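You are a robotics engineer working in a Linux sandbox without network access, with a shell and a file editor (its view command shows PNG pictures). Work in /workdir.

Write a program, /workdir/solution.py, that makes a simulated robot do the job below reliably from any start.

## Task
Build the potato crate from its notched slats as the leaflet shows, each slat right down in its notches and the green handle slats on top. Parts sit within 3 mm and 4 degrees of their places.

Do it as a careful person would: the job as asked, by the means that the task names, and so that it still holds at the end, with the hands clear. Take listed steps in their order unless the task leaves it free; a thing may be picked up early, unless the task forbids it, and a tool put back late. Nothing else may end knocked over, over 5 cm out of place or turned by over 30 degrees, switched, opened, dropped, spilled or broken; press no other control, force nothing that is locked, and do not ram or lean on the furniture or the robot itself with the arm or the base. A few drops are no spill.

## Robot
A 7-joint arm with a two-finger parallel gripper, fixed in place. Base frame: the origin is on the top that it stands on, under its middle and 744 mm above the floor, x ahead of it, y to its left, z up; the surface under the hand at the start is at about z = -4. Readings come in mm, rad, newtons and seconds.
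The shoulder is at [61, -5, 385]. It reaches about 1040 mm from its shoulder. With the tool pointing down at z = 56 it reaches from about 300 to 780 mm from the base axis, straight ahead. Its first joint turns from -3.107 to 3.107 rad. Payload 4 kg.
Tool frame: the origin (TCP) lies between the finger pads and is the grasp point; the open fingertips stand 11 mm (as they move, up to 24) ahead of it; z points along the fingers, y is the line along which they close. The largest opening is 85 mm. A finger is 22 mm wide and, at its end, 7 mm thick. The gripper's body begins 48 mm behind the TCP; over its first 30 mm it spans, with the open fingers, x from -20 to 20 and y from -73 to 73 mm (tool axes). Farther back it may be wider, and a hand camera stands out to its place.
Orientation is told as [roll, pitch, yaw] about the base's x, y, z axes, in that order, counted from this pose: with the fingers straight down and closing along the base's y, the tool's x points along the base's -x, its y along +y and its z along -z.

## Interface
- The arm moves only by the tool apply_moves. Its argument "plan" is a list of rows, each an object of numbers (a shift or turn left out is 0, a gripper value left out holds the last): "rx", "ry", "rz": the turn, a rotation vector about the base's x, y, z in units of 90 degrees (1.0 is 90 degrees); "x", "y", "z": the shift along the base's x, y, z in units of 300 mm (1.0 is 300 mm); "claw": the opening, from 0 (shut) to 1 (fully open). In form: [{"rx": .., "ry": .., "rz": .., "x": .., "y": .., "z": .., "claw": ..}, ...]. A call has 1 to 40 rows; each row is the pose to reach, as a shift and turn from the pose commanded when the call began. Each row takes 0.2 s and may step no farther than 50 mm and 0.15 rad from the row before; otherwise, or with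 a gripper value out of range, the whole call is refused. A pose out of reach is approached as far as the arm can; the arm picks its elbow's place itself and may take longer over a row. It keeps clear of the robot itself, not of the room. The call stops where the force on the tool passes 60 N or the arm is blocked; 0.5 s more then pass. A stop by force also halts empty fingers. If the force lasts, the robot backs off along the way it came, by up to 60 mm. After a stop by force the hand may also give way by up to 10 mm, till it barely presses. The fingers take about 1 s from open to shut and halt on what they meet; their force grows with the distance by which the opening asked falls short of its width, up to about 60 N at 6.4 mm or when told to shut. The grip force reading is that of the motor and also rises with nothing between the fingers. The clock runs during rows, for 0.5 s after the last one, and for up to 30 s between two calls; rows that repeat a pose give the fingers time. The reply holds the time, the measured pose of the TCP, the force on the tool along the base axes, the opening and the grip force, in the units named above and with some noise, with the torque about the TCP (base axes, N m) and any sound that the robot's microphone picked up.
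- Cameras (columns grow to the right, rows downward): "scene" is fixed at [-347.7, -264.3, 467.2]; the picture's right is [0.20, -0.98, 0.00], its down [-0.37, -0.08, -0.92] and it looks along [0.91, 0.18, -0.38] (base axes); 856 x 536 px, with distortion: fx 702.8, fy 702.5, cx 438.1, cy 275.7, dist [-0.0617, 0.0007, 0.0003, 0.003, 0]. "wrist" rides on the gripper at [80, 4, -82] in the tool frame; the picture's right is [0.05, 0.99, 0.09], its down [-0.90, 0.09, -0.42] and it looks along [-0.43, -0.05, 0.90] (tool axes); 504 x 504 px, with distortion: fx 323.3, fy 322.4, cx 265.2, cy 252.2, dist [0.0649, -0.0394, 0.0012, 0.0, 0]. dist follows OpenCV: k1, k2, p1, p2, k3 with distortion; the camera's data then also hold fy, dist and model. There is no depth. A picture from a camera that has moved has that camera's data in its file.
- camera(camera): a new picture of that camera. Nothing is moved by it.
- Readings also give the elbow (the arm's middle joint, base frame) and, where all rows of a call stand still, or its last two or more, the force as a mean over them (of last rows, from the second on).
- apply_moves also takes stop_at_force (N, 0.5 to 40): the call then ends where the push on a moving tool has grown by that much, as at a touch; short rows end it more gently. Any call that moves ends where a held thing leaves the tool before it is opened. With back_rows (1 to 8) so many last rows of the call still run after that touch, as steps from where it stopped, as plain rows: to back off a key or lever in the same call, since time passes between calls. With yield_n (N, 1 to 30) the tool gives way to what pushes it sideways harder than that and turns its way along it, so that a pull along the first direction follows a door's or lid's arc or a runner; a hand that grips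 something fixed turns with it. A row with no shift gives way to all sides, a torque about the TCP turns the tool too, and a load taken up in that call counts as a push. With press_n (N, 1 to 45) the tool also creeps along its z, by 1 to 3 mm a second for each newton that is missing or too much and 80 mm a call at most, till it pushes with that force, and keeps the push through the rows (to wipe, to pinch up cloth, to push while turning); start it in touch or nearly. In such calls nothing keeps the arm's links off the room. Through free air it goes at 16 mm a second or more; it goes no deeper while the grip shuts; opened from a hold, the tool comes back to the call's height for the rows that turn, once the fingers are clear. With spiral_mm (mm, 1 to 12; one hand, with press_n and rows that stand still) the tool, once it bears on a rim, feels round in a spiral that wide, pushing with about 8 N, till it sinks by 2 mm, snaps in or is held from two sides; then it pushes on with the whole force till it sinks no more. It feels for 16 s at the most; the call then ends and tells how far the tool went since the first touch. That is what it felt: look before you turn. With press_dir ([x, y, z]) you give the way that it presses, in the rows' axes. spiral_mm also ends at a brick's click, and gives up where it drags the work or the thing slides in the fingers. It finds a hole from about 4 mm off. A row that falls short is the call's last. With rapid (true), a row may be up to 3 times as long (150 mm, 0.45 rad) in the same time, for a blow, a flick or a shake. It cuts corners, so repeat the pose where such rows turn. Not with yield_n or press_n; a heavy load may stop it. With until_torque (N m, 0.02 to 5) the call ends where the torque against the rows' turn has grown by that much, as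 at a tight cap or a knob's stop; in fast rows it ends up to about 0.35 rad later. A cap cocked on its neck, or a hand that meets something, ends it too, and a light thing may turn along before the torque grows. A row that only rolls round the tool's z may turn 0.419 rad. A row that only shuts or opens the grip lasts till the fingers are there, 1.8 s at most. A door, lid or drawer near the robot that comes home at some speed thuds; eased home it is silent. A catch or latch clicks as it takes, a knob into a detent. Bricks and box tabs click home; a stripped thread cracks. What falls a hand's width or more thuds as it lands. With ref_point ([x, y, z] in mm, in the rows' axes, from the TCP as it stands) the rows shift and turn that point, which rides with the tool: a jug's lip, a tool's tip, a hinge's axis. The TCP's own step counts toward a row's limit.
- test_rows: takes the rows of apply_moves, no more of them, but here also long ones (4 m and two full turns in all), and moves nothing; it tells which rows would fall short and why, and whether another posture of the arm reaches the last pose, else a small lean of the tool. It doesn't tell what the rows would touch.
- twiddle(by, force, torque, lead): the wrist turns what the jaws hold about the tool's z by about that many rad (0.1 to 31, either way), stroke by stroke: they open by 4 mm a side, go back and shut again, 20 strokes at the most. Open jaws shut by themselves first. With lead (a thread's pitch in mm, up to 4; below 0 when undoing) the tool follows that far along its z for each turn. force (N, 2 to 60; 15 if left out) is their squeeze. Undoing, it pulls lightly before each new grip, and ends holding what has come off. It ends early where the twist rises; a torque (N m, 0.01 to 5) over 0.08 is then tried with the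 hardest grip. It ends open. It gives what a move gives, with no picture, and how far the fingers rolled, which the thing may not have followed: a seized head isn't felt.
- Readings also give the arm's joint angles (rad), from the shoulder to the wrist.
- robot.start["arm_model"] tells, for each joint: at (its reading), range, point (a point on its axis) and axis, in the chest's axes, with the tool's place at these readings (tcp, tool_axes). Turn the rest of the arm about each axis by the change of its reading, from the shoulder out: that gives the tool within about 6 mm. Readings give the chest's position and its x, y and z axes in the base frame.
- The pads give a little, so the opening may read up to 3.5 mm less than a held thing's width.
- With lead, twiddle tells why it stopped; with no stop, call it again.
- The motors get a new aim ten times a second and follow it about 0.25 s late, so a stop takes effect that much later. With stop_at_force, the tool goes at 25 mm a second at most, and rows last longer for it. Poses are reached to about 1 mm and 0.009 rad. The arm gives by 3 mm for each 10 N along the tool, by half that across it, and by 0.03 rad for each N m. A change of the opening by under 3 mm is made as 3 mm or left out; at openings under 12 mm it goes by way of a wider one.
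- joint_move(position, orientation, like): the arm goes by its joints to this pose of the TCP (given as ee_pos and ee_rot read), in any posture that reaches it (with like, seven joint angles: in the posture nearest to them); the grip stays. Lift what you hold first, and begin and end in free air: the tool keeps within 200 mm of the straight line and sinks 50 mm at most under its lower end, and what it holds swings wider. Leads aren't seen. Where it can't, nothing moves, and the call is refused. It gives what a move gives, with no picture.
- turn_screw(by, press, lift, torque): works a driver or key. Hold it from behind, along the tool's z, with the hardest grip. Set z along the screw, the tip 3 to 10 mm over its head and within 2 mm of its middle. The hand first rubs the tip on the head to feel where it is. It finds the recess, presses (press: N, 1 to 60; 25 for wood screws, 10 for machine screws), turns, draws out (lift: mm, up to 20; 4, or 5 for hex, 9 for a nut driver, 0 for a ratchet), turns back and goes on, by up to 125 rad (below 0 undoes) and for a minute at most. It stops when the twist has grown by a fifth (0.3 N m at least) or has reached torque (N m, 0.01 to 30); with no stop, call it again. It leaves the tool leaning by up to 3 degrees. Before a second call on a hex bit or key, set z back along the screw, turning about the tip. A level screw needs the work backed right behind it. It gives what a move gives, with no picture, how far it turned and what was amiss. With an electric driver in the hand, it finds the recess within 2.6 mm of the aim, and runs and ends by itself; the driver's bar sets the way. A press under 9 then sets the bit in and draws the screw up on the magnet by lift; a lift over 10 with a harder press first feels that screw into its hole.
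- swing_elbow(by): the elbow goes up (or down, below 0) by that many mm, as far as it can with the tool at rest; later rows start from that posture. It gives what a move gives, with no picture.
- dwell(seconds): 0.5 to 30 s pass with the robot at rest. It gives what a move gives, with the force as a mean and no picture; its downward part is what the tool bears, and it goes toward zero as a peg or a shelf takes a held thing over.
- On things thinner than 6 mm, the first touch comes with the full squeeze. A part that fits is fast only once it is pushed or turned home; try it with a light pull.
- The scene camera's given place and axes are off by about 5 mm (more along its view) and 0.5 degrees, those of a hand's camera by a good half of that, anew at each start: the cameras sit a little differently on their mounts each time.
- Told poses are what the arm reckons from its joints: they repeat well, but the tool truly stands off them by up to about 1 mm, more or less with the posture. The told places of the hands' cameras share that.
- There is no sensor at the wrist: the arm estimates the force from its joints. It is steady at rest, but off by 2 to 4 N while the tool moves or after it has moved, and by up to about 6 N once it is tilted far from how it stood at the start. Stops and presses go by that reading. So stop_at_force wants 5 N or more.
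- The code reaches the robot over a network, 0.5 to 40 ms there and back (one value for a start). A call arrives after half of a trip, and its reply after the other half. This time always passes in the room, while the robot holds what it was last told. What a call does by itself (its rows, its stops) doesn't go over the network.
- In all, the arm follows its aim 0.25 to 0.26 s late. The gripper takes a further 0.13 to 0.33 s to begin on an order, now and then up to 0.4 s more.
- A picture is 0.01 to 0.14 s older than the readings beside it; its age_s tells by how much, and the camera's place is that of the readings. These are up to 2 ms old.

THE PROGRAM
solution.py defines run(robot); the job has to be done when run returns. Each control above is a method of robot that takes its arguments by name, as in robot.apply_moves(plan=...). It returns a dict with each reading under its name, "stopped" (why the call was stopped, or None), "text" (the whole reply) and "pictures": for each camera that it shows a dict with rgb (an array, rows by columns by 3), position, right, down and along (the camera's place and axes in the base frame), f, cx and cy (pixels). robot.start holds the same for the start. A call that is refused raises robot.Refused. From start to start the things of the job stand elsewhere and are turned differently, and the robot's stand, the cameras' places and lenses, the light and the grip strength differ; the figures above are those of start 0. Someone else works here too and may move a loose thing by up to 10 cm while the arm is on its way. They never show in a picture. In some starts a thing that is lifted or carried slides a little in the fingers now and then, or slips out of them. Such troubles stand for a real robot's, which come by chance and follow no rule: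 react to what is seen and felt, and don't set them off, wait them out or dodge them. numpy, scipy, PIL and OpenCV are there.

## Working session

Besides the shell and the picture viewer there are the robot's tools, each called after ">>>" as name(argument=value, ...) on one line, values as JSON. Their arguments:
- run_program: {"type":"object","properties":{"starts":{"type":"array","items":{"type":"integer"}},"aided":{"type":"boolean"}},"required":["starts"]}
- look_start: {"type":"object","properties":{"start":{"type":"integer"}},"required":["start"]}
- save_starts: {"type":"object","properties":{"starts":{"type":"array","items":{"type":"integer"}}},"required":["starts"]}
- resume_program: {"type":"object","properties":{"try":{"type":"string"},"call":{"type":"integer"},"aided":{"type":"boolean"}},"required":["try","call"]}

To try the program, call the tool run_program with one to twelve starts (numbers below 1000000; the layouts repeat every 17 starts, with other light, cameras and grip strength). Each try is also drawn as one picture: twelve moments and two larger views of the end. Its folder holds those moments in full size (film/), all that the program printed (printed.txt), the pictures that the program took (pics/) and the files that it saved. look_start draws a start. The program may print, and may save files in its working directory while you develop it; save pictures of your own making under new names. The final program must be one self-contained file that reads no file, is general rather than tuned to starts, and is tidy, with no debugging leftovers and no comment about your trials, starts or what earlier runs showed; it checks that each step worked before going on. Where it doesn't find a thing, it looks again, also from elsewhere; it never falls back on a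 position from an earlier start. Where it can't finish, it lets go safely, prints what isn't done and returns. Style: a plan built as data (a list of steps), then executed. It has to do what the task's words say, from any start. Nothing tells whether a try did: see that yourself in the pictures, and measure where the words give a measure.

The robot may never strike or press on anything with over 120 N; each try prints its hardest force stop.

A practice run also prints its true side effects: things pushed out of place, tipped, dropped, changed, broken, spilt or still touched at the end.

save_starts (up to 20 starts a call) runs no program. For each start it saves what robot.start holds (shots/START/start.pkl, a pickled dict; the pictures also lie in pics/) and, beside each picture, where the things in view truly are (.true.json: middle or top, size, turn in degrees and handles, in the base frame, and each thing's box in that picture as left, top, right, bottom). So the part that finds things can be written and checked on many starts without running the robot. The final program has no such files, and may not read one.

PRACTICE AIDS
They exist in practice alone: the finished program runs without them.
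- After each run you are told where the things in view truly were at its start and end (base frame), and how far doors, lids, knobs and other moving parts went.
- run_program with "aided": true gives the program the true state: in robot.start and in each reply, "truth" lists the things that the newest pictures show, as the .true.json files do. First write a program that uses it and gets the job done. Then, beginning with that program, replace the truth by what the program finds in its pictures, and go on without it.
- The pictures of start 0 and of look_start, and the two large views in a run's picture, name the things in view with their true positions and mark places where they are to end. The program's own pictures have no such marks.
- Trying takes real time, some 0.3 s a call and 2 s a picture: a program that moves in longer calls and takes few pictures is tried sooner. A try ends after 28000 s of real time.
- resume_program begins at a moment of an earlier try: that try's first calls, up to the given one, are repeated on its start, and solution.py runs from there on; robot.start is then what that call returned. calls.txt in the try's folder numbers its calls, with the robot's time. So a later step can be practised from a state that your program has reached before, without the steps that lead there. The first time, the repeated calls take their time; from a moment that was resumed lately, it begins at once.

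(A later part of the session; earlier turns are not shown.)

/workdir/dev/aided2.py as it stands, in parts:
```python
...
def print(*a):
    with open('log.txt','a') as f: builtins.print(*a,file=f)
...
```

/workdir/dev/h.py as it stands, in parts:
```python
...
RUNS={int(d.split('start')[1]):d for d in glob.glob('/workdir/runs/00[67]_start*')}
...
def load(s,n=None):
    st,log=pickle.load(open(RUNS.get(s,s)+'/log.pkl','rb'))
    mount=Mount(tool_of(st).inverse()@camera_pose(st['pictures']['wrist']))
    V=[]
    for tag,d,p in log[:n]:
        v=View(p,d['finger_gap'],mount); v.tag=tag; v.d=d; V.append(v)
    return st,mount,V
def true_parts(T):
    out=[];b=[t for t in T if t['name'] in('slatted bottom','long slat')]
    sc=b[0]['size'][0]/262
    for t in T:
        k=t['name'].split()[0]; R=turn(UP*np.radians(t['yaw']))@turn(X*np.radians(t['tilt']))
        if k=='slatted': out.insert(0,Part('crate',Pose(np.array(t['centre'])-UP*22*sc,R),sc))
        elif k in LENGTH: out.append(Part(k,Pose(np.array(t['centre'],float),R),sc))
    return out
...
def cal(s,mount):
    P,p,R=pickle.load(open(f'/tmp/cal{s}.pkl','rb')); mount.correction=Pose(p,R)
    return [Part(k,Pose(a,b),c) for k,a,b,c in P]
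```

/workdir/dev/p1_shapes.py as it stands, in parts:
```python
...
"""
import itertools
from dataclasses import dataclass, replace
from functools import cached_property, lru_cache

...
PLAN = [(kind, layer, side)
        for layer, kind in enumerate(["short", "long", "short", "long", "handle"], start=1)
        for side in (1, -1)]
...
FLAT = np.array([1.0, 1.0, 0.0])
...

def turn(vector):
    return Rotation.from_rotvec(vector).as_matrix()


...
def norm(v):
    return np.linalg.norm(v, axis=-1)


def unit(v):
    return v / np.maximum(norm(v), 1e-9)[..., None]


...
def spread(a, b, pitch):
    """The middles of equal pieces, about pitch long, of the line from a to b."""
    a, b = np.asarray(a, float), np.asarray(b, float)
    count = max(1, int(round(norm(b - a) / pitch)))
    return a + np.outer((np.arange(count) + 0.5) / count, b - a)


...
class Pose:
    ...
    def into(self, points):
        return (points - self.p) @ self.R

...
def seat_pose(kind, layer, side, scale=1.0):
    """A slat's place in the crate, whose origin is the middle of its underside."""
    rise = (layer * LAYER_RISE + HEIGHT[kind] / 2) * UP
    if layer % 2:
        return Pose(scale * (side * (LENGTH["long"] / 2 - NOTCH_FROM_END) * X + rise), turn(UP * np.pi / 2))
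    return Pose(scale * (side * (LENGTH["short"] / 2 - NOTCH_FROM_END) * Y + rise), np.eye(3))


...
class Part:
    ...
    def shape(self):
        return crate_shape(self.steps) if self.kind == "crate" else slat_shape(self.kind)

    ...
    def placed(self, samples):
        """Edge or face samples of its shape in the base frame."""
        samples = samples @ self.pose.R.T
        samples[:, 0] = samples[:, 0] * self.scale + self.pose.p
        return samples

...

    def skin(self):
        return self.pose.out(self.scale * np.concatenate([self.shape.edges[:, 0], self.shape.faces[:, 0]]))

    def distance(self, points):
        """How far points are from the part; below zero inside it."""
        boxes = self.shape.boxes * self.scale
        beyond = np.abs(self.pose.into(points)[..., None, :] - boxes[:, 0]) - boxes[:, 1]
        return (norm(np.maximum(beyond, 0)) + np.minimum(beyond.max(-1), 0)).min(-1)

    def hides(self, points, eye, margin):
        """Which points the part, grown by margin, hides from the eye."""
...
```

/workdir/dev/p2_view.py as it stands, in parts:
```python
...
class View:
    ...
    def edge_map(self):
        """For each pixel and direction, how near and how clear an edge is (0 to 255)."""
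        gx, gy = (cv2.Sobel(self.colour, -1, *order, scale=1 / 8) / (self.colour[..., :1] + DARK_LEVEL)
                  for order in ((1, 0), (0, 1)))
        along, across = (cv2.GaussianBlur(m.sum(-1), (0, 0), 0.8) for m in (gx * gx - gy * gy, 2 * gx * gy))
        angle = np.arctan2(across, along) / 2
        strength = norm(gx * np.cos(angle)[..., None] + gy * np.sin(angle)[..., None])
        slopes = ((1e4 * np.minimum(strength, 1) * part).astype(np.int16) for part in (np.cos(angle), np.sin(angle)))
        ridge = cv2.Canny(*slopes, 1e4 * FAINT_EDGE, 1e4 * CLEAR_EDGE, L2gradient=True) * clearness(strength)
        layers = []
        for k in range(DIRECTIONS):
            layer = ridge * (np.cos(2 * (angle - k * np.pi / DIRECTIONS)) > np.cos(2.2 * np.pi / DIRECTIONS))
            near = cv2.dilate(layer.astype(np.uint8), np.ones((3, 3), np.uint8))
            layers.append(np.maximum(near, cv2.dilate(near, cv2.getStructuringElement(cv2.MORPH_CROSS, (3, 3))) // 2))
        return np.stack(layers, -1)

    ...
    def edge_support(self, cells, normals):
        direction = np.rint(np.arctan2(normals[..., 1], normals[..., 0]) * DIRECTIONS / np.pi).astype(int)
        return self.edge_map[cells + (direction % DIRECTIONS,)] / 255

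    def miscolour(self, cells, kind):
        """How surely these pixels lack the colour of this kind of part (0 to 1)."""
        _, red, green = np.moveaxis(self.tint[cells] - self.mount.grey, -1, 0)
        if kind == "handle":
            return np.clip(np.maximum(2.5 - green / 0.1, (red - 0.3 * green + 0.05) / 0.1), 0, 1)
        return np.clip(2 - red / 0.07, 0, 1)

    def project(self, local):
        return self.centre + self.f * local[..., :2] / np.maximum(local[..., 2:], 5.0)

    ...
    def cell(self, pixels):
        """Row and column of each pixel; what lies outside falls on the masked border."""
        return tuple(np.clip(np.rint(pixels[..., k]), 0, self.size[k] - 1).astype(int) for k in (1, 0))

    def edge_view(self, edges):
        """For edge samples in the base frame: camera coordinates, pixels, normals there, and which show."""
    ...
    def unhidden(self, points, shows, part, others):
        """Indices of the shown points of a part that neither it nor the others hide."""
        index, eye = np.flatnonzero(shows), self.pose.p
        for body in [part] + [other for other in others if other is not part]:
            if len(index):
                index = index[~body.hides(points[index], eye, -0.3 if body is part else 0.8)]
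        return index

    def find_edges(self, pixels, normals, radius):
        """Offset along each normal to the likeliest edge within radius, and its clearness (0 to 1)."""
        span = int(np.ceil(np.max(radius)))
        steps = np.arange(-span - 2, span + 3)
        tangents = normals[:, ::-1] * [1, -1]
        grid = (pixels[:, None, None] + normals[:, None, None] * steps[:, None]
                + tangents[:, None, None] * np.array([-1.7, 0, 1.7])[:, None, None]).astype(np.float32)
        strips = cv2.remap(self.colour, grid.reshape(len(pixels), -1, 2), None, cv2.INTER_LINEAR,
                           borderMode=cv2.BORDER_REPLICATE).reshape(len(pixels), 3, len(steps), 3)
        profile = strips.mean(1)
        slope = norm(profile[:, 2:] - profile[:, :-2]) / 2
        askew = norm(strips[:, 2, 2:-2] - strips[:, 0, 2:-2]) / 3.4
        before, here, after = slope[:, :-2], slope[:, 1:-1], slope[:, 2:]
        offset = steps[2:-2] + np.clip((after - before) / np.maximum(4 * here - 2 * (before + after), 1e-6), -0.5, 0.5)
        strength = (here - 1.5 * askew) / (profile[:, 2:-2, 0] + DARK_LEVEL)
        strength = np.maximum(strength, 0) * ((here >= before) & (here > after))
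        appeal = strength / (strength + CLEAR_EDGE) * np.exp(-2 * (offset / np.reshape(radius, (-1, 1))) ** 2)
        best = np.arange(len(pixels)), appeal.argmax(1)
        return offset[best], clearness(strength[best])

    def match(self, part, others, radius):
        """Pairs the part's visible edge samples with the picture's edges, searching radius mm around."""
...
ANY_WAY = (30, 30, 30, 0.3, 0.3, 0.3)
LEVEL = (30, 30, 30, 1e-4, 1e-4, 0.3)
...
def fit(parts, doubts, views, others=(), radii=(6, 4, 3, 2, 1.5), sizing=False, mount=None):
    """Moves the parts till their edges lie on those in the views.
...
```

View /tmp/m.png

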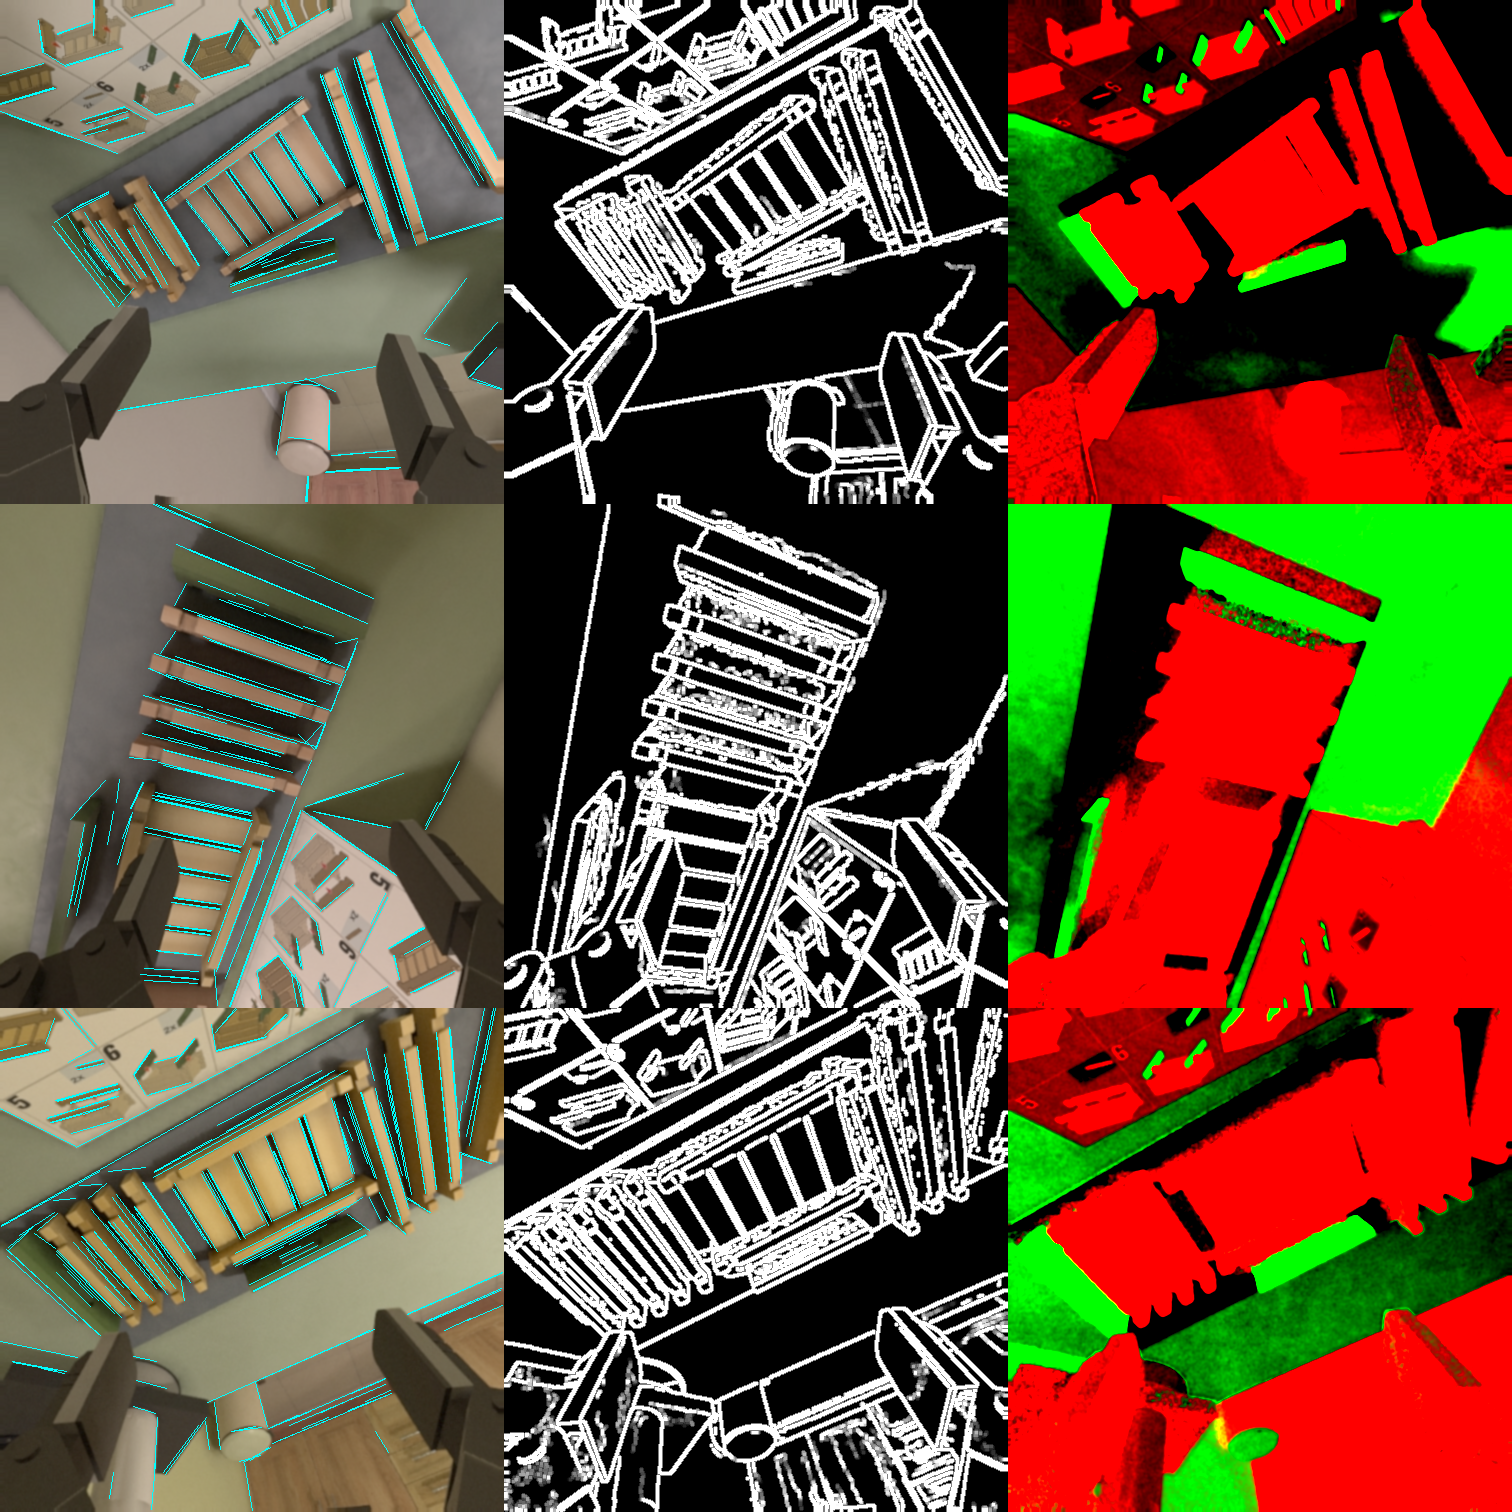

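```bash
cd /workdir && sed -i 's/L2gradient=True) \* clearness(strength)/L2gradient=True)\n        ridge = ridge * strength \/ (strength + CLEAR_EDGE)/' dev/p2_view.py && cat > dev/p3_find.py <<'E'


# ---------------------------------------------------------------- finding parts

def line_support(lines, views):
    """How well the views bear out these straight edges, each given by its two ends."""
    points = lines[:, :1] + (lines[:, 1:] - lines[:, :1]) * np.linspace(0.1, 0.9, 5)[:, None]
    total = np.zeros(len(lines))
    for view in views:
        pixels = view.project(view.pose.into(points))
        cells = view.cell(pixels)
        normals = (pixels[:, -1:] - pixels[:, :1])[..., ::-1] * [1, -1]
        total += ((view.edge_support(cells, normals) - 0.25) * view.free[cells]).mean(1)
    return total


def triangulate(first, second, within):
    """The lines in space that could explain a segment in each of two views, and the first one's index."""
    rays, other_rays = first.rays(first.segments), second.rays(second.segments)
    planes, other_planes = (unit(np.cross(r[:, 0], r[:, 1])) for r in (rays, other_rays))
    depth = ((second.pose.p - first.pose.p) @ other_planes.T) / (rays @ other_planes.T + 1e-12)
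    i, j = np.nonzero(((depth > 80) & (depth < 1000)).all(1) & (np.abs(planes @ other_planes.T) < np.cos(0.12)))
    lines = first.pose.p + rays[i] * depth[i, :, j][..., None]
    chord = other_rays[j, 1:] - other_rays[j, :1]
    share = ((unit(lines - second.pose.p) - other_rays[j, :1]) * chord).sum(-1) / (chord ** 2).sum(-1)
    common = np.minimum(share.max(1), 1) - np.maximum(share.min(1), 0)
    length = norm(lines[:, 1] - lines[:, 0])
    keep = (common > 0.5 * np.ptp(share, axis=1)) & (length > 50) & (length < 300) & within(lines).all(1)
    return lines[keep], i[keep]


def find_lines(views, within):
    """Straight edges in space, the best supported first."""
    found = []
    for first in views:
        pairs = [triangulate(first, second, within) for second in views if second is not first]
        lines, owners = (np.concatenate(column) for column in zip(*pairs))
        support = line_support(lines, views) * np.sqrt(norm(lines[:, 1] - lines[:, 0]))
        order = np.argsort(-support)
        found += [(support[k], lines[k]) for k in order[np.unique(owners[order], return_index=True)[1]]]
    kept = np.zeros((0, 2, 3))
    for support, line in sorted(found, key=lambda item: -item[0]):
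        apart = norm(np.cross(line - kept[:, :1], unit(kept[:, 1:] - kept[:, :1]))).max(1)
        if support > 0 and not ((apart < 4) & (norm(kept.mean(1) - line.mean(0)) < 100)).any():
            kept = np.concatenate([kept, [line]])
    return kept


def sweep(part, shifts, views, others):
    """A rough score for the part at each of these shifts."""
    edges, faces = part.placed(part.shape.edges), part.placed(part.shape.faces)
    total = np.zeros(len(shifts))
    for view in views:
        pose = view.pose
        local, _, normals, shows = view.edge_view(edges)
        if shows.sum() < 20:
            continue
        moves = (shifts @ pose.R)[:, None]
        index = view.unhidden(edges[:, 0], shows, part, others)
        cells = view.cell(view.project(local[index] + moves))
        total += ((view.edge_support(cells, normals[index]) - 0.2) * view.free[cells]).sum(1)
        cells = view.cell(view.project(pose.into(view.visible_faces(faces, part, others)) + moves))
        total -= 2 * (view.miscolour(cells, part.kind) * view.free[cells]).sum(1)
    return total


def guess_along(line, kind, roll, scale, views, others):
    """The likeliest part of this kind and roll that has the line as a long edge, and its rough score."""
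    way = unit(line[1] - line[0])
    if kind == "crate":
        way, length = unit(way * FLAT), LENGTH["rail"]
        rail = seat_pose("rail", 0, 1).p[1]
        rims = [(side * rail + face * THICKNESS / 2, HEIGHT["rail"]) for side in (1, -1) for face in (1, -1)]
    else:
        length, rims = LENGTH[kind], CORNERS[:4, 1:] * [THICKNESS / 2, HEIGHT[kind] / 2]
    through = unit(np.cross(UP, way))
    R = np.column_stack([way, through, np.cross(way, through)]) @ turn(roll * X)
    slack = max(scale * length - norm(line[1] - line[0]), 0) / 2 + 5
    guesses = []
    for group in ([rims[:2], rims[2:]] if kind == "crate" else [rims]):
        shifts = np.array([(x, -scale * y, -scale * z) for y, z in group for x in np.arange(-slack, slack, 3)]) @ R.T
        part = Part(kind, Pose(line.mean(0) + shifts.mean(0), R), scale)
        scores = sweep(part, shifts - shifts.mean(0), views, others)
        guesses.append((scores.max(), replace(part, pose=Pose(line.mean(0) + shifts[scores.argmax()], R))))
    return max(guesses, key=lambda guess: guess[0])
E
python - <<'E'
s=open('/workdir/dev/p2_view.py').read()
s=s.replace('''    def find_edges(self''','''    def visible_faces(self, faces, part, others):
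        """Those of a part's face samples that show."""
        pose = self.pose
        facing = (faces[:, 1] * unit(pose.p - faces[:, 0])).sum(1) > 0.25
        shows = facing & (self.free[self.cell(self.project(pose.into(faces[:, 0])))] > 0)
        return faces[self.unhidden(faces[:, 0], shows, part, others), 0]

    def find_edges(self''')
open('/workdir/dev/p2_view.py','w').write(s)
E
cat > dev/t4.py <<'E'
exec(open('/workdir/dev/h.py').read())
for s in sorted(RUNS):
    st,mount,V=load(s,4); T=true_parts(V[0].d['truth'])[0]
    t=time.time()
    L=find_lines(V,lambda p:(p[...,2]>10)&(p[...,2]<90)&(norm(p-[540,50,50])<450))
    d=L[:,1]-L[:,0]; L=L[(np.abs(unit(d)[:,2])<.08)&(norm(d)>90)]
    t1=time.time()
    G=[guess_along(l,'crate',0,sc,V,[]) for l in L[:30] for sc in (.96,1,1.04)]
    G.sort(key=lambda g:-g[0])
    print(s,len(L),'%.1f %.1f'%(t1-t,time.time()-t1),[(int(g),int(norm(p.pose.p-T.pose.p))) for g,p in G[:12]], 'first wrong',[int(g) for g,p in G if norm(p.pose.p-T.pose.p)>25][0])
E
python dev/t4.py
```

```text
0 95 0.4 0.7 [(551, 2), (550, 3), (483, 5), (318, 9), (289, 4), (288, 11), (275, 9), (270, 3), (257, 14), (246, 9), (213, 6), (195, 11)] first wrong 86
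1 156 0.4 0.6 [(477, 1), (469, 1), (465, 3), (460, 3), (441, 4), (420, 4), (417, 2), (411, 10), (404, 9), (385, 3), (376, 8), (373, 7)] first wrong 96
2 156 0.4 0.8 [(331, 7), (309, 3), (273, 6), (272, 13), (264, 6), (263, 8), (226, 36), (224, 36), (222, 4), (215, 11), (207, 15), (205, 9)] first wrong 226
3 121 0.4 0.6 [(449, 6), (442, 9), (438, 11), (432, 5), (417, 8), (371, 5), (357, 15), (331, 7), (330, 5), (323, 20), (319, 7), (294, 10)] first wrong 142
4 126 0.4 0.6 [(523, 3), (501, 4), (492, 3), (473, 3), (437, 9), (361, 5), (329, 1), (325, 3), (293, 2), (285, 4), (274, 2), (261, 8)] first wrong 215
5 123 0.4 0.8 [(244, 16), (233, 5), (226, 5), (216, 10), (200, 7), (196, 9), (193, 11), (184, 6), (183, 19), (181, 11), (179, 19), (177, 13)] first wrong 109
6 143 0.4 0.8 [(478, 11), (463, 9), (443, 11), (439, 15), (414, 14), (408, 10), (407, 20), (407, 20), (407, 12), (399, 9), (397, 12), (395, 13)] first wrong 286
7 89 0.4 0.6 [(483, 4), (476, 6), (462, 8), (404, 4), (402, 5), (393, 4), (382, 2), (374, 3), (324, 5), (321, 5), (309, 5), (291, 6)] first wrong 107
8 163 0.4 0.7 [(391, 6), (380, 5), (343, 8), (305, 11), (303, 9), (298, 13), (298, 14), (293, 4), (285, 13), (277, 9), (270, 1), (268, 12)] first wrong 242
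9 153 0.4 0.7 [(453, 12), (423, 8), (418, 8), (385, 14), (356, 19), (335, 15), (236, 14), (234, 17), (229, 248), (213, 10), (210, 26), (209, 253)] first wrong 229
10 156 0.4 0.6 [(326, 8), (270, 11), (250, 15), (247, 7), (214, 11), (206, 14), (183, 229), (180, 229), (168, 226), (168, 233), (166, 211), (164, 233)] first wrong 183
11 83 0.3 0.8 [(326, 5), (218, 6), (200, 6), (162, 266), (161, 36), (151, 38), (147, 263), (145, 264), (140, 261), (136, 264), (130, 258), (123, 32)] first wrong 162
12 151 0.4 0.6 [(441, 9), (431, 6), (399, 11), (340, 7), (265, 13), (261, 9), (252, 14), (250, 17), (249, 12), (242, 13), (241, 14), (235, 10)] first wrong 113
13 120 0.4 0.6 [(511, 1), (496, 2), (481, 4), (479, 5), (449, 3), (369, 6), (359, 4), (343, 2), (278, 4), (270, 3), (268, 2), (268, 8)] first wrong 231
```

```bash
cd /workdir && ls dev && tail -30 dev/p3_find.py && grep -n "visible_faces" dev/p2_view.py
```

```text
aided1.py
aided2.py
h.py
mlib.py
p1_shapes.py
p2_view.py
p3_find.py
plate.py
t1.py
t2.py
t3.py
t4.py
        if shows.sum() < 20:
            continue
        moves = (shifts @ pose.R)[:, None]
        index = view.unhidden(edges[:, 0], shows, part, others)
        cells = view.cell(view.project(local[index] + moves))
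        total += ((view.edge_support(cells, normals[index]) - 0.2) * view.free[cells]).sum(1)
        cells = view.cell(view.project(pose.into(view.visible_faces(faces, part, others)) + moves))
        total -= 2 * (view.miscolour(cells, part.kind) * view.free[cells]).sum(1)
    return total


def guess_along(line, kind, roll, scale, views, others):
    """The likeliest part of this kind and roll that has the line as a long edge, and its rough score."""
    way = unit(line[1] - line[0])
    if kind == "crate":
        way, length = unit(way * FLAT), LENGTH["rail"]
        rail = seat_pose("rail", 0, 1).p[1]
        rims = [(side * rail + face * THICKNESS / 2, HEIGHT["rail"]) for side in (1, -1) for face in (1, -1)]
    else:
        length, rims = LENGTH[kind], CORNERS[:4, 1:] * [THICKNESS / 2, HEIGHT[kind] / 2]
    through = unit(np.cross(UP, way))
    R = np.column_stack([way, through, np.cross(way, through)]) @ turn(roll * X)
    slack = max(scale * length - norm(line[1] - line[0]), 0) / 2 + 5
    guesses = []
    for group in ([rims[:2], rims[2:]] if kind == "crate" else [rims]):
        shifts = np.array([(x, -scale * y, -scale * z) for y, z in group for x in np.arange(-slack, slack, 3)]) @ R.T
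        part = Part(kind, Pose(line.mean(0) + shifts.mean(0), R), scale)
        scores = sweep(part, shifts - shifts.mean(0), views, others)
        guesses.append((scores.max(), replace(part, pose=Pose(line.mean(0) + shifts[scores.argmax()], R))))
    return max(guesses, key=lambda guess: guess[0])
129:    def visible_faces(self, faces, part, others):
```

```bash
cd /workdir && cat >> dev/p2_view.py <<'E'


class Evidence:
    """What the views say of a part: the shares of its edges that are found and of its faces in a wrong colour."""

    def __init__(self, part, views, others=()):
        faces, hits, crosswise, misfits = part.placed(part.shape.faces), [[]], [np.zeros(0, bool)], [[]]
        for view in views:
            found = view.match(part, others, 2.0)
            if found:
                hits.append(found.clear * np.clip(2 - 3 * np.abs(found.offset) / found.reach, 0, 1))
                crosswise.append(np.abs(part.shape.edges[found.index, 1, 0]) < 0.5)
                pixels = view.project(view.pose.into(view.visible_faces(faces, part, others)))
                misfits.append(view.miscolour(view.cell(pixels), part.kind))
        hits, crosswise, misfits = (np.concatenate(column) for column in (hits, crosswise, misfits))
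        self.seen = len(hits)
        self.edges = hits.sum() / (len(hits) + 5)
        self.ends = hits[crosswise].sum() / (crosswise.sum() + 2)
        self.miscoloured = misfits.sum() / (len(misfits) + 1)
        self.score = (hits - 0.3).sum() + (hits[crosswise] - 0.3).sum() - 2 * misfits.sum()

    def __repr__(self):
        return f"<n{self.seen} e{self.edges:.2f} x{self.ends:.2f} c{self.miscoloured:.2f} s{self.score:.0f}>"
E
cat > dev/t4.py <<'E'
exec(open('/workdir/dev/h.py').read())
for s in sorted(RUNS):
    st,mount,V=load(s,4); T=true_parts(V[0].d['truth'])[0]
    t=time.time()
    L=find_lines(V,lambda p:(p[...,2]>10)&(p[...,2]<90)&(norm(p-[540,50,50])<450))
    d=L[:,1]-L[:,0]; L=L[(np.abs(unit(d)[:,2])<.08)&(norm(d)>90)]
    t1=time.time()
    G=[max((guess_along(l,'crate',0,sc,V,[]) for sc in (.95,.985,1.02,1.055)),key=lambda g:g[0]) for l in L[:50]]
    G.sort(key=lambda g:-g[0])
    out=[]
    for g,p in G[:12]:
        fit([p],[LEVEL],V,radii=(10,8,6,4,3,2),sizing=True); out.append((Evidence(p,V),int(norm(p.pose.p-T.pose.p)),round(float(p.scale/T.scale),3)))
    out.sort(key=lambda o:-o[0].score)
    print(s,'%.1f'%(time.time()-t),out[:2],sum(o[1]<12 for o in out),[o for o in out if o[1]>20][:1])
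for s in sorted(RUNS):
    st,mount,V=load(s,14); P=cal(s,mount)
    print(s,[Evidence(p,V,P) for p in P])
E
python dev/t4.py
```

```text
0 2.3 [(<n874 e0.90 x0.81 c0.00 s716>, 3, 1.002), (<n874 e0.90 x0.81 c0.00 s715>, 3, 1.002)] 6 [(<n842 e0.39 x0.25 c0.15 s-41>, 88, 1.004)]
1 2.3 [(<n866 e0.71 x0.66 c0.00 s485>, 1, 0.995), (<n866 e0.71 x0.66 c0.00 s484>, 1, 0.996)] 12 []
2 2.4 [(<n866 e0.52 x0.42 c0.00 s239>, 6, 1.0), (<n866 e0.52 x0.41 c0.00 s233>, 6, 1.0)] 6 [(<n867 e0.42 x0.24 c0.04 s65>, 45, 1.099)]
3 2.3 [(<n870 e0.81 x0.84 c0.00 s647>, 3, 0.999), (<n870 e0.81 x0.85 c0.00 s646>, 3, 1.0)] 11 [(<n860 e0.46 x0.31 c0.01 s139>, 41, 1.068)]
4 2.2 [(<n865 e0.83 x0.75 c0.00 s624>, 4, 0.987), (<n865 e0.83 x0.75 c0.00 s624>, 4, 0.987)] 6 [(<n911 e0.38 x0.20 c0.03 s16>, 248, 0.982)]
5 2.5 [(<n865 e0.73 x0.79 c0.00 s552>, 7, 1.013), (<n865 e0.73 x0.79 c0.00 s551>, 7, 1.013)] 6 [(<n559 e0.49 x0.17 c0.06 s50>, 247, 0.997)]
6 2.5 [(<n875 e0.85 x0.83 c0.00 s678>, 10, 1.032), (<n875 e0.85 x0.83 c0.00 s677>, 10, 1.032)] 12 []
7 2.3 [(<n843 e0.68 x0.55 c0.00 s411>, 5, 0.99), (<n843 e0.68 x0.55 c0.00 s411>, 5, 0.99)] 7 [(<n891 e0.37 x0.15 c0.17 s-113>, 294, 0.983)]
8 2.2 [(<n873 e0.65 x0.52 c0.00 s391>, 9, 1.006), (<n873 e0.65 x0.51 c0.00 s385>, 9, 1.007)] 11 []
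9 2.3 [(<n842 e0.61 x0.49 c0.00 s333>, 8, 1.012), (<n842 e0.61 x0.49 c0.00 s330>, 7, 1.013)] 7 [(<n801 e0.45 x0.16 c0.00 s80>, 247, 0.995)]
10 2.2 [(<n898 e0.61 x0.58 c0.00 s384>, 12, 0.979), (<n898 e0.61 x0.57 c0.00 s381>, 12, 0.979)] 2 [(<n905 e0.34 x0.07 c0.00 s-50>, 226, 1.006)]
11 2.3 [(<n737 e0.85 x0.83 c0.00 s577>, 6, 1.015), (<n737 e0.85 x0.83 c0.00 s577>, 6, 1.015)] 3 [(<n574 e0.50 x0.22 c0.05 s76>, 265, 1.012)]
12 2.1 [(<n832 e0.84 x0.74 c0.00 s611>, 7, 1.026), (<n832 e0.84 x0.74 c0.00 s609>, 7, 1.026)] 8 [(<n832 e0.40 x0.24 c0.01 s60>, 42, 1.064)]
13 2.2 [(<n856 e0.81 x0.78 c0.00 s618>, 3, 0.99), (<n856 e0.81 x0.78 c0.00 s618>, 3, 0.99)] 6 [(<n852 e0.37 x0.26 c0.03 s25>, 40, 1.071)]
0 [<n2027 e0.84 x0.72 c0.00 s1489>, <n301 e0.90 x0.76 c0.00 s221>, <n427 e0.88 x0.77 c0.00 s312>, <n638 e0.72 x0.51 c0.00 s301>, <n889 e0.92 x0.75 c0.00 s637>, <n493 e0.89 x0.78 c0.00 s366>, <n563 e0.83 x0.74 c0.00 s371>, <n833 e0.91 x0.75 c0.00 s600>, <n965 e0.92 x0.75 c0.00 s701>, <n234 e0.92 x0.85 c0.03 s166>, <n810 e0.90 x0.83 c0.04 s570>]
1 [<n2313 e0.84 x0.76 c0.01 s1709>, <n666 e0.86 x0.79 c0.00 s472>, <n726 e0.78 x0.71 c0.03 s423>, <n471 e0.82 x0.61 c0.03 s277>, <n605 e0.88 x0.63 c0.01 s398>, <n802 e0.84 x0.75 c0.00 s536>, <n847 e0.78 x0.76 c0.00 s530>, <n827 e0.87 x0.64 c0.00 s535>, <n890 e0.89 x0.64 c0.01 s585>, <n594 e0.83 x0.66 c0.00 s362>, <n919 e0.75 x0.68 c0.00 s491>]
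2 [<n2125 e0.84 x0.77 c0.00 s1594>, <n618 e0.83 x0.72 c0.00 s410>, <n654 e0.90 x0.79 c0.00 s482>, <n543 e0.84 x0.65 c0.00 s336>, <n585 e0.90 x0.66 c0.00 s400>, <n672 e0.85 x0.75 c0.00 s459>, <n771 e0.80 x0.76 c0.00 s485>, <n748 e0.90 x0.69 c0.00 s514>, <n838 e0.91 x0.70 c0.00 s587>, <n573 e0.80 x0.67 c0.05 s318>, <n871 e0.84 x0.74 c0.29 s364>]
3 [<n2252 e0.84 x0.78 c0.00 s1696>, <n470 e0.83 x0.70 c0.00 s309>, <n518 e0.87 x0.76 c0.00 s371>, <n718 e0.88 x0.68 c0.00 s482>, <n875 e0.83 x0.61 c0.00 s533>, <n602 e0.86 x0.73 c0.00 s411>, <n704 e0.78 x0.71 c0.00 s422>, <n962 e0.82 x0.61 c0.00 s569>, <n1025 e0.87 x0.64 c0.00 s674>, <n426 e0.81 x0.73 c0.02 s256>, <n939 e0.77 x0.74 c0.03 s526>]
4 [<n2148 e0.83 x0.75 c0.00 s1594>, <n336 e0.81 x0.72 c0.00 s218>, <n404 e0.84 x0.74 c0.00 s278>, <n885 e0.89 x0.66 c0.00 s596>, <n870 e0.85 x0.66 c0.00 s553>, <n482 e0.84 x0.76 c0.00 s325>, <n606 e0.77 x0.75 c0.00 s367>, <n926 e0.90 x0.69 c0.00 s642>, <n989 e0.89 x0.72 c0.00 s680>, <n257 e0.89 x0.82 c0.00 s181>, <n899 e0.82 x0.79 c0.00 s586>]
5 [<n2118 e0.82 x0.72 c0.00 s1508>, <n606 e0.82 x0.68 c0.00 s388>, <n659 e0.83 x0.71 c0.00 s424>, <n302 e0.80 x0.66 c0.00 s177>, <n480 e0.84 x0.72 c0.00 s310>, <n668 e0.85 x0.72 c0.00 s450>, <n737 e0.82 x0.72 c0.00 s465>, <n637 e0.87 x0.67 c0.00 s420>, <n785 e0.87 x0.64 c0.00 s510>, <n590 e0.84 x0.72 c0.00 s373>, <n804 e0.84 x0.75 c0.00 s522>]
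6 [<n2184 e0.83 x0.76 c0.00 s1612>, <n706 e0.84 x0.74 c0.00 s475>, <n671 e0.80 x0.69 c0.01 s411>, <n448 e0.89 x0.70 c0.00 s307>, <n547 e0.88 x0.69 c0.00 s379>, <n754 e0.85 x0.77 c0.00 s519>, <n815 e0.80 x0.74 c0.01 s498>, <n656 e0.84 x0.68 c0.00 s410>, <n796 e0.88 x0.74 c0.01 s543>, <n747 e0.82 x0.72 c0.02 s442>, <n885 e0.80 x0.72 c0.00 s530>]
7 [<n2077 e0.82 x0.72 c0.00 s1486>, <n312 e0.89 x0.72 c0.00 s228>, <n444 e0.88 x0.76 c0.00 s319>, <n926 e0.90 x0.69 c0.00 s639>, <n805 e0.87 x0.66 c0.00 s528>, <n429 e0.87 x0.72 c0.00 s303>, <n525 e0.85 x0.77 c0.00 s367>, <n905 e0.87 x0.71 c0.00 s602>, <n975 e0.88 x0.69 c0.00 s652>, <n274 e0.83 x0.73 c0.00 s174>, <n814 e0.76 x0.76 c0.00 s483>]
8 [<n2229 e0.82 x0.74 c0.00 s1601>, <n680 e0.82 x0.72 c0.00 s440>, <n725 e0.84 x0.74 c0.00 s484>, <n410 e0.87 x0.64 c0.00 s269>, <n570 e0.79 x0.67 c0.00 s332>, <n720 e0.83 x0.75 c0.00 s476>, <n848 e0.74 x0.75 c0.01 s481>, <n693 e0.82 x0.65 c0.00 s417>, <n838 e0.85 x0.68 c0.00 s527>, <n706 e0.78 x0.75 c0.09 s357>, <n909 e0.77 x0.71 c0.03 s487>]
9 [<n2141 e0.84 x0.77 c0.00 s1615>, <n474 e0.88 x0.73 c0.00 s337>, <n516 e0.89 x0.75 c0.00 s370>, <n717 e0.87 x0.68 c0.00 s471>, <n819 e0.89 x0.69 c0.00 s557>, <n654 e0.88 x0.77 c0.00 s464>, <n661 e0.84 x0.77 c0.00 s443>, <n914 e0.83 x0.67 c0.03 s540>, <n1007 e0.89 x0.69 c0.01 s668>, <n450 e0.88 x0.79 c0.00 s299>, <n915 e0.81 x0.80 c0.01 s578>]
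10 [<n2253 e0.84 x0.79 c0.00 s1733>, <n425 e0.82 x0.75 c0.00 s282>, <n450 e0.87 x0.80 c0.00 s330>, <n939 e0.86 x0.70 c0.00 s614>, <n979 e0.86 x0.64 c0.00 s625>, <n560 e0.89 x0.82 c0.00 s421>, <n680 e0.85 x0.81 c0.00 s471>, <n939 e0.88 x0.68 c0.00 s629>, <n1116 e0.88 x0.68 c0.00 s744>, <n308 e0.90 x0.79 c0.02 s215>, <n942 e0.85 x0.76 c0.00 s630>]
11 [<n2047 e0.82 x0.72 c0.00 s1450>, <n468 e0.85 x0.67 c0.00 s309>, <n539 e0.89 x0.73 c0.00 s385>, <n417 e0.86 x0.71 c0.00 s277>, <n536 e0.90 x0.70 c0.00 s376>, <n599 e0.86 x0.66 c0.00 s397>, <n715 e0.77 x0.73 c0.00 s423>, <n722 e0.91 x0.74 c0.00 s513>, <n753 e0.91 x0.71 c0.00 s534>, <n449 e0.80 x0.80 c0.00 s275>, <n839 e0.79 x0.78 c0.01 s497>]
12 [<n2196 e0.84 x0.79 c0.00 s1691>, <n500 e0.79 x0.72 c0.00 s307>, <n539 e0.87 x0.75 c0.00 s383>, <n796 e0.90 x0.73 c0.00 s555>, <n910 e0.87 x0.66 c0.00 s594>, <n679 e0.89 x0.74 c0.00 s484>, <n697 e0.85 x0.79 c0.00 s479>, <n985 e0.87 x0.68 c0.00 s647>, <n1073 e0.87 x0.66 c0.00 s702>, <n454 e0.90 x0.85 c0.02 s319>, <n947 e0.73 x0.79 c0.00 s522>]
13 [<n2210 e0.84 x0.75 c0.00 s1647>, <n332 e0.83 x0.71 c0.00 s215>, <n417 e0.87 x0.74 c0.00 s299>, <n869 e0.91 x0.78 c0.00 s611>, <n884 e0.87 x0.72 c0.00 s594>, <n493 e0.85 x0.73 c0.00 s341>, <n596 e0.82 x0.72 c0.00 s388>, <n964 e0.90 x0.72 c0.00 s673>, <n1021 e0.88 x0.67 c0.00 s684>, <n261 e0.89 x0.77 c0.03 s175>, <n942 e0.81 x0.81 c0.05 s563>]
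```

```bash
cd /workdir && cat >> dev/p3_find.py <<'E'


def find_crate(views, mount, steps=()):
    """The crate as the views show it, or None. The camera's mount is corrected on the way."""
    lines = find_lines(views, lambda points: (np.abs(points[..., 2] - 50) < 45) & (norm(points * FLAT) < 1000))
    ways = lines[:, 1] - lines[:, 0]
    lines = lines[(np.abs(unit(ways)[:, 2]) < 0.08) & (norm(ways) > 90)][:70]
    guesses = [max((guess_along(line, "crate", 0, scale, views, ()) for scale in (0.95, 0.985, 1.02, 1.055)),
                   key=first) for line in lines]
    results, before = [], mount.correction
    for _, crate in sorted(guesses, key=first, reverse=True)[:16]:
        fit([crate], [LEVEL], views, radii=(10, 8, 6, 4, 3, 2), sizing=True, mount=mount)
        evidence = Evidence(crate, views)
        if evidence.sound:
            results.append((evidence.score, crate, mount.correction))
        mount.correction = before
    if not results:
        return None
    _, crate, mount.correction = max(results, key=first)
    return crate


def board_tint(crate, views):
    """The colour of the grey board round the crate: the median of its palest patches."""
    grid = np.array(list(itertools.product(range(-200, 201, 10), range(-120, 121, 10), [0])), float)
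    points = crate.pose.out(grid)
    tints = []
    for view in views:
        cells = view.cell(view.project(view.pose.into(points[~crate.hides(points, view.pose.p, 8)])))
        tints.append(view.tint[cells][view.free[cells] > 0])
    tints = np.concatenate(tints)
    chroma = tints[:, 1] + tints[:, 2]
    return np.median(tints[chroma < np.percentile(chroma, 35)], axis=0)


def overlap(part, other):
    """How deep one part reaches into the other."""
    return -np.percentile(other.distance(part.skin()), 4)


def find_slats(kinds, views, known, scale, within, rolls):
    """Up to one slat for each of these kinds, anywhere but in the known parts."""
    def explained(line, parts):
        return any(part.distance(spread(*line, 20)).max() < 4 for part in parts)

    candidates, sure = [], []
    for line in [line for line in find_lines(views, within) if not explained(line, known)][:20 + 12 * len(kinds)]:
        if explained(line, sure):
            continue
        guesses = [guess_along(line, kind, roll + flip, scale, views, known + sure) for kind in set(kinds)
                   for roll in rolls for flip in ((0, np.pi) if kind == "handle" else (0,))]
        for rough, slat in sorted(guesses, key=first, reverse=True)[:2]:
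            if rough > 0:
                fit([slat], [ANY_WAY], views, known + sure)
                evidence = Evidence(slat, views, known + sure)
                if evidence.plausible:
                    candidates.append(slat)
                if evidence.clear and all(overlap(slat, other) < 2.5 for other in sure):
                    sure.append(slat)
    slats, wanted = [], list(kinds)
    while candidates:
        judged = [(Evidence(slat, views, known + slats + [part for part in sure if overlap(slat, part) < 0.5
                                                          and part is not slat]), slat) for slat in candidates]
        evidence, best = max(judged, key=lambda item: item[0].score * item[0].ends)
        if evidence.sound:
            slats.append(best)
            wanted.remove(best.kind)
        candidates = [slat for slat in candidates if slat is not best and slat.kind in wanted
                      and all(overlap(slat, other) < 2.5 for other in known + slats)]
    return slats
E
python - <<'E'
s=open('/workdir/dev/p2_view.py').read()
s=s.replace('''
    def __repr__(self):
        return f"<n{self.seen} e{self.edges:.2f} x{self.ends:.2f} c{self.miscoloured:.2f} s{self.score:.0f}>"
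''','''        self.plausible = self.seen >= 40 and self.edges > 0.4 and self.miscoloured < 0.45
        self.sound = self.plausible and self.edges > 0.58 and self.ends > 0.42 and self.miscoloured < 0.35
        self.clear = self.sound and self.edges > 0.7 and self.ends > 0.6
''')
open('/workdir/dev/p2_view.py','w').write(s)
s=open('/workdir/dev/p1_shapes.py').read()
s=s.replace('''def turn(vector):''','''def first(pair):
    return pair[0]


def turn(vector):''')
s=s.replace('''    def skin(self):''','''    def core(self):
        """Points spread over a slat's middle plane."""
        grid = np.array(list(itertools.product(np.linspace(-0.7, 0.7, 9), [0], (-0.5, 0, 0.5))))
        return self.pose.out(grid * self.half)

    def skin(self):''')
open('/workdir/dev/p1_shapes.py','w').write(s)
s=open('/workdir/dev/p3_find.py').read()
s=s.replace('def triangulate(first, second, within)','def triangulate(one, other, within)')
a=s.index('def triangulate'); b=s.index('def sweep')
blk=s[a:b].replace('first.','one.').replace('second.','other.').replace('for first in','for one in').replace('triangulate(first, second, within) for second in views if second is not first','triangulate(one, other, within) for other in views if other is not one').replace('sorted(found, key=lambda item: -item[0])','sorted(found, key=first, reverse=True)').replace('supported one.','supported first.')
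s=s[:a]+blk+s[b:]
s=s.replace('key=lambda guess: guess[0]','key=first')
s=s.replace('''def overlap(part, other):
    """How deep one part reaches into the other."""
    return -np.percentile(other.distance(part.skin()), 4)
''','''def apart(slat, others):
    """Whether the slat leaves room for all the others."""
    return all(other.distance(slat.core()).min() > 3 for other in others)
''').replace('all(overlap(slat, other) < 2.5 for other in sure)','apart(slat, sure)').replace('''[part for part in sure if overlap(slat, part) < 0.5
                                                          and part is not slat]), slat) for slat in candidates]''','''[part for part in sure if apart(slat, [part])]), slat)
                  for slat in candidates]''').replace('''
                      and all(overlap(slat, other) < 2.5 for other in known + slats)]''',''' and apart(slat, slats)]''').replace('if evidence.plausible:','if evidence.plausible and apart(slat, known):')
s=s.replace('        apart = norm(np.cross','        aside = norm(np.cross').replace('((apart < 4)','((aside < 4)')
open('/workdir/dev/p3_find.py','w').write(s)
s=open('/workdir/dev/h.py').read()
s+='''
Evidence.__repr__=lambda self:f"<n{self.seen} e{self.edges:.2f} x{self.ends:.2f} c{self.miscoloured:.2f} s{self.score:.0f}>"
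'''
open('/workdir/dev/h.py','w').write(s)
E
cat > dev/t5.py <<'E'
exec(open('/workdir/dev/h.py').read())
for s in map(int,sys.argv[1:]):
    st,mount,V=load(s,14); T=true_parts(V[0].d['truth'])
    t=time.time()
    crate=find_crate(V[:4],mount); e0=Evidence(crate,V[:4]); d0=crate.pose.p-T[0].pose.p
    fit([crate],[LEVEL],V,radii=(10,8,6,4,3,2,1.5),sizing=True,mount=mount)
    mount.grey=board_tint(crate,V); t1=time.time(); z0=crate.pose.p[2]
    S=find_slats([k for k,_,_ in PLAN],V,[crate],crate.scale,lambda p:(np.abs(p[...,2]-z0-25)<45)&(norm(p*FLAT)<1050),(0,np.pi/2))
    print(s,'%.1f %.1f'%(t1-t,time.time()-t1),e0,d0,crate.pose.p-T[0].pose.p,mount.grey,len(S))
    for p in S:
        q=min((q for q in T if q.kind==p.kind),key=lambda q:norm(q.pose.p-p.pose.p)); e=Evidence(p,V,S+[crate])
        if norm(q.pose.p-p.pose.p)>3.5 or not e.clear or e.miscoloured>.1 or p.kind=='handle' and p.pose.R[2,2]<0: print('   ',p.kind,p.pose.p-q.pose.p,p.pose.R[2],e)
E
export OMP_NUM_THREADS=1 OPENBLAS_NUM_THREADS=1; python dev/t5.py 0 1 2 3 4 5 6 > /tmp/o1 2>&1 & python dev/t5.py 7 8 9 10 11 12 13 > /tmp/o2 2>&1; wait; cat /tmp/o1 /tmp/o2
```

```text
0 3.2 19.7 <n873 e0.90 x0.81 c0.00 s718> [0.17 0.35 0.94] [0.01 0.5  0.19] [4.07 0.04 0.01] 9
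    long [ 0.4   0.14 -0.58] [-0.  1. -0.] <n638 e0.72 x0.50 c0.00 s297>
1 3.3 23.9 <n866 e0.88 x0.88 c0.00 s714> [ 0.69 -1.77  0.18] [ 0.81 -1.21 -0.88] [4.44 0.01 0.14] 10
2 3.3 24.1 <n869 e0.88 x0.87 c0.00 s715> [-0.37 -0.36  2.9 ] [-0.03 -0.3  -0.08] [4.15 0.07 0.06] 10
    handle [ 0.11 -0.23  0.02] [-0.    0.01  1.  ] <n891 e0.83 x0.73 c0.28 s372>
3 3.0 20.0 <n869 e0.90 x0.88 c0.00 s738> [ 0.25 -0.08  2.84] [ 0.74 -0.18  1.15] [4.08 0.1  0.08] 9
4 3.2 21.1 <n865 e0.88 x0.87 c0.00 s715> [-0.23 -0.18 -1.95] [-0.23 -0.03 -1.85] [4.19 0.06 0.05] 8
5 3.6 23.5 <n866 e0.86 x0.81 c0.00 s671> [ 0.16 -1.05  1.67] [ 0.79 -0.69 -0.11] [4.08 0.07 0.12] 9
6 3.4 23.0 <n875 e0.87 x0.85 c0.00 s704> [ 0.49 -1.3  -3.81] [-0.19 -0.22 -1.28] [ 4.17 -0.03  0.06] 10
7 3.6 22.2 <n841 e0.88 x0.83 c0.00 s680> [-0.38 -1.07  2.42] [ 0.31 -0.41  0.01] [4.07 0.03 0.21] 9
8 3.3 27.4 <n873 e0.88 x0.84 c0.00 s704> [-1.35  1.21  0.12] [-0.44  0.52 -0.52] [4.07 0.04 0.02] 10
9 3.4 21.5 <n842 e0.91 x0.91 c0.00 s738> [-0.44  0.7  -0.04] [-0.    0.29 -0.81] [ 4.24 -0.03  0.01] 10
10 2.9 19.9 <n898 e0.85 x0.86 c0.00 s702> [-0.39 -0.12  0.63] [-0.21 -0.19 -0.53] [4.43 0.16 0.07] 9
    long [-0.08 -0.01 -0.5 ] [-0. -0.  1.] <n937 e0.86 x0.71 c0.10 s532>
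11 3.3 23.7 <n737 e0.85 x0.84 c0.00 s577> [ 0.34  2.32 -3.41] [-0.58  0.31 -1.17] [3.93 0.04 0.03] 10
12 3.1 25.7 <n832 e0.91 x0.90 c0.00 s724> [ 0.82  0.41 -3.37] [ 0.48  0.54 -0.2 ] [4.14 0.09 0.1 ] 10
13 3.5 22.9 <n856 e0.91 x0.88 c0.00 s731> [ 0.13 -0.46 -0.42] [ 0.39 -0.18 -1.14] [4.15 0.1  0.05] 9
```

```bash
cd /workdir && python - <<'E'
s=open('/workdir/dev/p3_find.py').read()
a=s.index('def find_slats')
s=s[:a]+'''def borders_on(line, kind, views):
    """Whether most views show this kind's colour on one side of the line."""
    misfits = [[1.0]]
    for view in views:
        pixels = view.project(view.pose.into(spread(*line, 20)))
        aside = 3 * unit(pixels[-1] - pixels[0])[::-1] * [1, -1]
        cells = view.cell(np.array([pixels + aside, pixels - aside]))
        misfits.append(view.miscolour(cells, kind).min(0)[view.free[cells].all(0)])
    return np.concatenate(misfits).mean() < 0.4


def find_slats(kinds, views, known, scale, within, rolls, effort):
    """Up to one slat for each of these kinds beside the known parts, from at most effort guesses."""
    candidates, sure = [], []
    for line in find_lines(views, within):
        missing = Counter(kinds) - Counter(slat.kind for slat in sure)
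        if not missing or effort <= 0:
            break
        if any(part.distance(spread(*line, 20)).max() < 4 for part in known + sure):
            continue
        guesses = [guess_along(line, kind, roll + flip, scale, views, known + sure)
                   for kind in missing if borders_on(line, kind, views)
                   for roll in rolls for flip in ((0, np.pi) if kind == "handle" else (0,))]
        effort -= len(guesses)
        judged = []
        for rough, slat in sorted(guesses, key=first, reverse=True)[:2]:
            if rough > 0 and apart(slat, known):
                fit([slat], [ANY_WAY], views, known + sure)
                judged.append((Evidence(slat, views, known + sure), slat))
        for evidence, slat in sorted(judged, key=lambda item: -item[0].score):
            if evidence.plausible and apart(slat, known):
                candidates.append(slat)
                if evidence.clear and apart(slat, sure):
                    sure.append(slat)
    slats = []
    while candidates:
        judged = [(Evidence(slat, views, known + slats + [part for part in sure if apart(slat, [part])]), slat)
                  for slat in candidates]
        evidence, best = max(judged, key=lambda item: item[0].score * item[0].ends)
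        if evidence.sound:
            slats.append(best)
        missing = Counter(kinds) - Counter(slat.kind for slat in slats)
        candidates = [slat for slat in candidates if slat is not best and slat.kind in missing and apart(slat, slats)]
    return slats
'''
open('/workdir/dev/p3_find.py','w').write(s)
s=open('/workdir/dev/p1_shapes.py').read()
s=s.replace('import itertools\n','import itertools\nfrom collections import Counter\n')
open('/workdir/dev/p1_shapes.py','w').write(s)
E
sed -i 's/(0,np.pi\/2))/(0,np.pi\/2),900)/' dev/t5.py
export OMP_NUM_THREADS=1 OPENBLAS_NUM_THREADS=1; python dev/t5.py 0 1 2 3 4 5 6 > /tmp/o1 2>&1 & python dev/t5.py 7 8 9 10 11 12 13 > /tmp/o2 2>&1; wait; cat /tmp/o1 /tmp/o2
```

```text
0 3.5 27.8 <n873 e0.90 x0.81 c0.00 s718> [0.17 0.35 0.94] [0.01 0.5  0.19] [4.07 0.04 0.01] 10
    long [ 0.4   0.13 -0.59] [0. 1. 0.] <n638 e0.72 x0.50 c0.00 s298>
1 3.2 11.7 <n866 e0.88 x0.88 c0.00 s714> [ 0.69 -1.77  0.18] [ 0.81 -1.21 -0.88] [4.44 0.01 0.14] 10
2 3.2 7.8 <n869 e0.88 x0.87 c0.00 s715> [-0.37 -0.36  2.9 ] [-0.03 -0.3  -0.08] [4.15 0.07 0.06] 10
    handle [ 0.11 -0.23  0.02] [-0.    0.01  1.  ] <n891 e0.83 x0.73 c0.28 s372>
3 3.2 10.5 <n869 e0.90 x0.88 c0.00 s738> [ 0.25 -0.08  2.84] [ 0.74 -0.18  1.15] [4.08 0.1  0.08] 10
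4 3.6 13.7 <n865 e0.88 x0.87 c0.00 s715> [-0.23 -0.18 -1.95] [-0.23 -0.03 -1.85] [4.19 0.06 0.05] 10
5 3.5 10.8 <n866 e0.86 x0.81 c0.00 s671> [ 0.16 -1.05  1.67] [ 0.79 -0.69 -0.11] [4.08 0.07 0.12] 10
6 4.0 6.6 <n875 e0.87 x0.85 c0.00 s704> [ 0.49 -1.3  -3.81] [-0.19 -0.22 -1.28] [ 4.17 -0.03  0.06] 10
7 3.6 8.0 <n841 e0.88 x0.83 c0.00 s680> [-0.38 -1.07  2.42] [ 0.31 -0.41  0.01] [4.07 0.03 0.21] 10
8 3.2 9.0 <n873 e0.88 x0.84 c0.00 s704> [-1.35  1.21  0.12] [-0.44  0.52 -0.52] [4.07 0.04 0.02] 10
9 3.3 9.7 <n842 e0.91 x0.91 c0.00 s738> [-0.44  0.7  -0.04] [-0.    0.29 -0.81] [ 4.24 -0.03  0.01] 10
10 3.1 11.6 <n898 e0.85 x0.86 c0.00 s702> [-0.39 -0.12  0.63] [-0.21 -0.19 -0.53] [4.43 0.16 0.07] 10
    long [-0.08 -0.01 -0.5 ] [-0. -0.  1.] <n937 e0.86 x0.71 c0.10 s532>
11 3.0 7.1 <n737 e0.85 x0.84 c0.00 s577> [ 0.34  2.32 -3.41] [-0.58  0.31 -1.17] [3.93 0.04 0.03] 10
12 3.1 9.0 <n832 e0.91 x0.90 c0.00 s724> [ 0.82  0.41 -3.37] [ 0.48  0.54 -0.2 ] [4.14 0.09 0.1 ] 10
13 3.7 12.8 <n856 e0.91 x0.88 c0.00 s731> [ 0.13 -0.46 -0.42] [ 0.39 -0.18 -1.14] [4.15 0.1  0.05] 10
```

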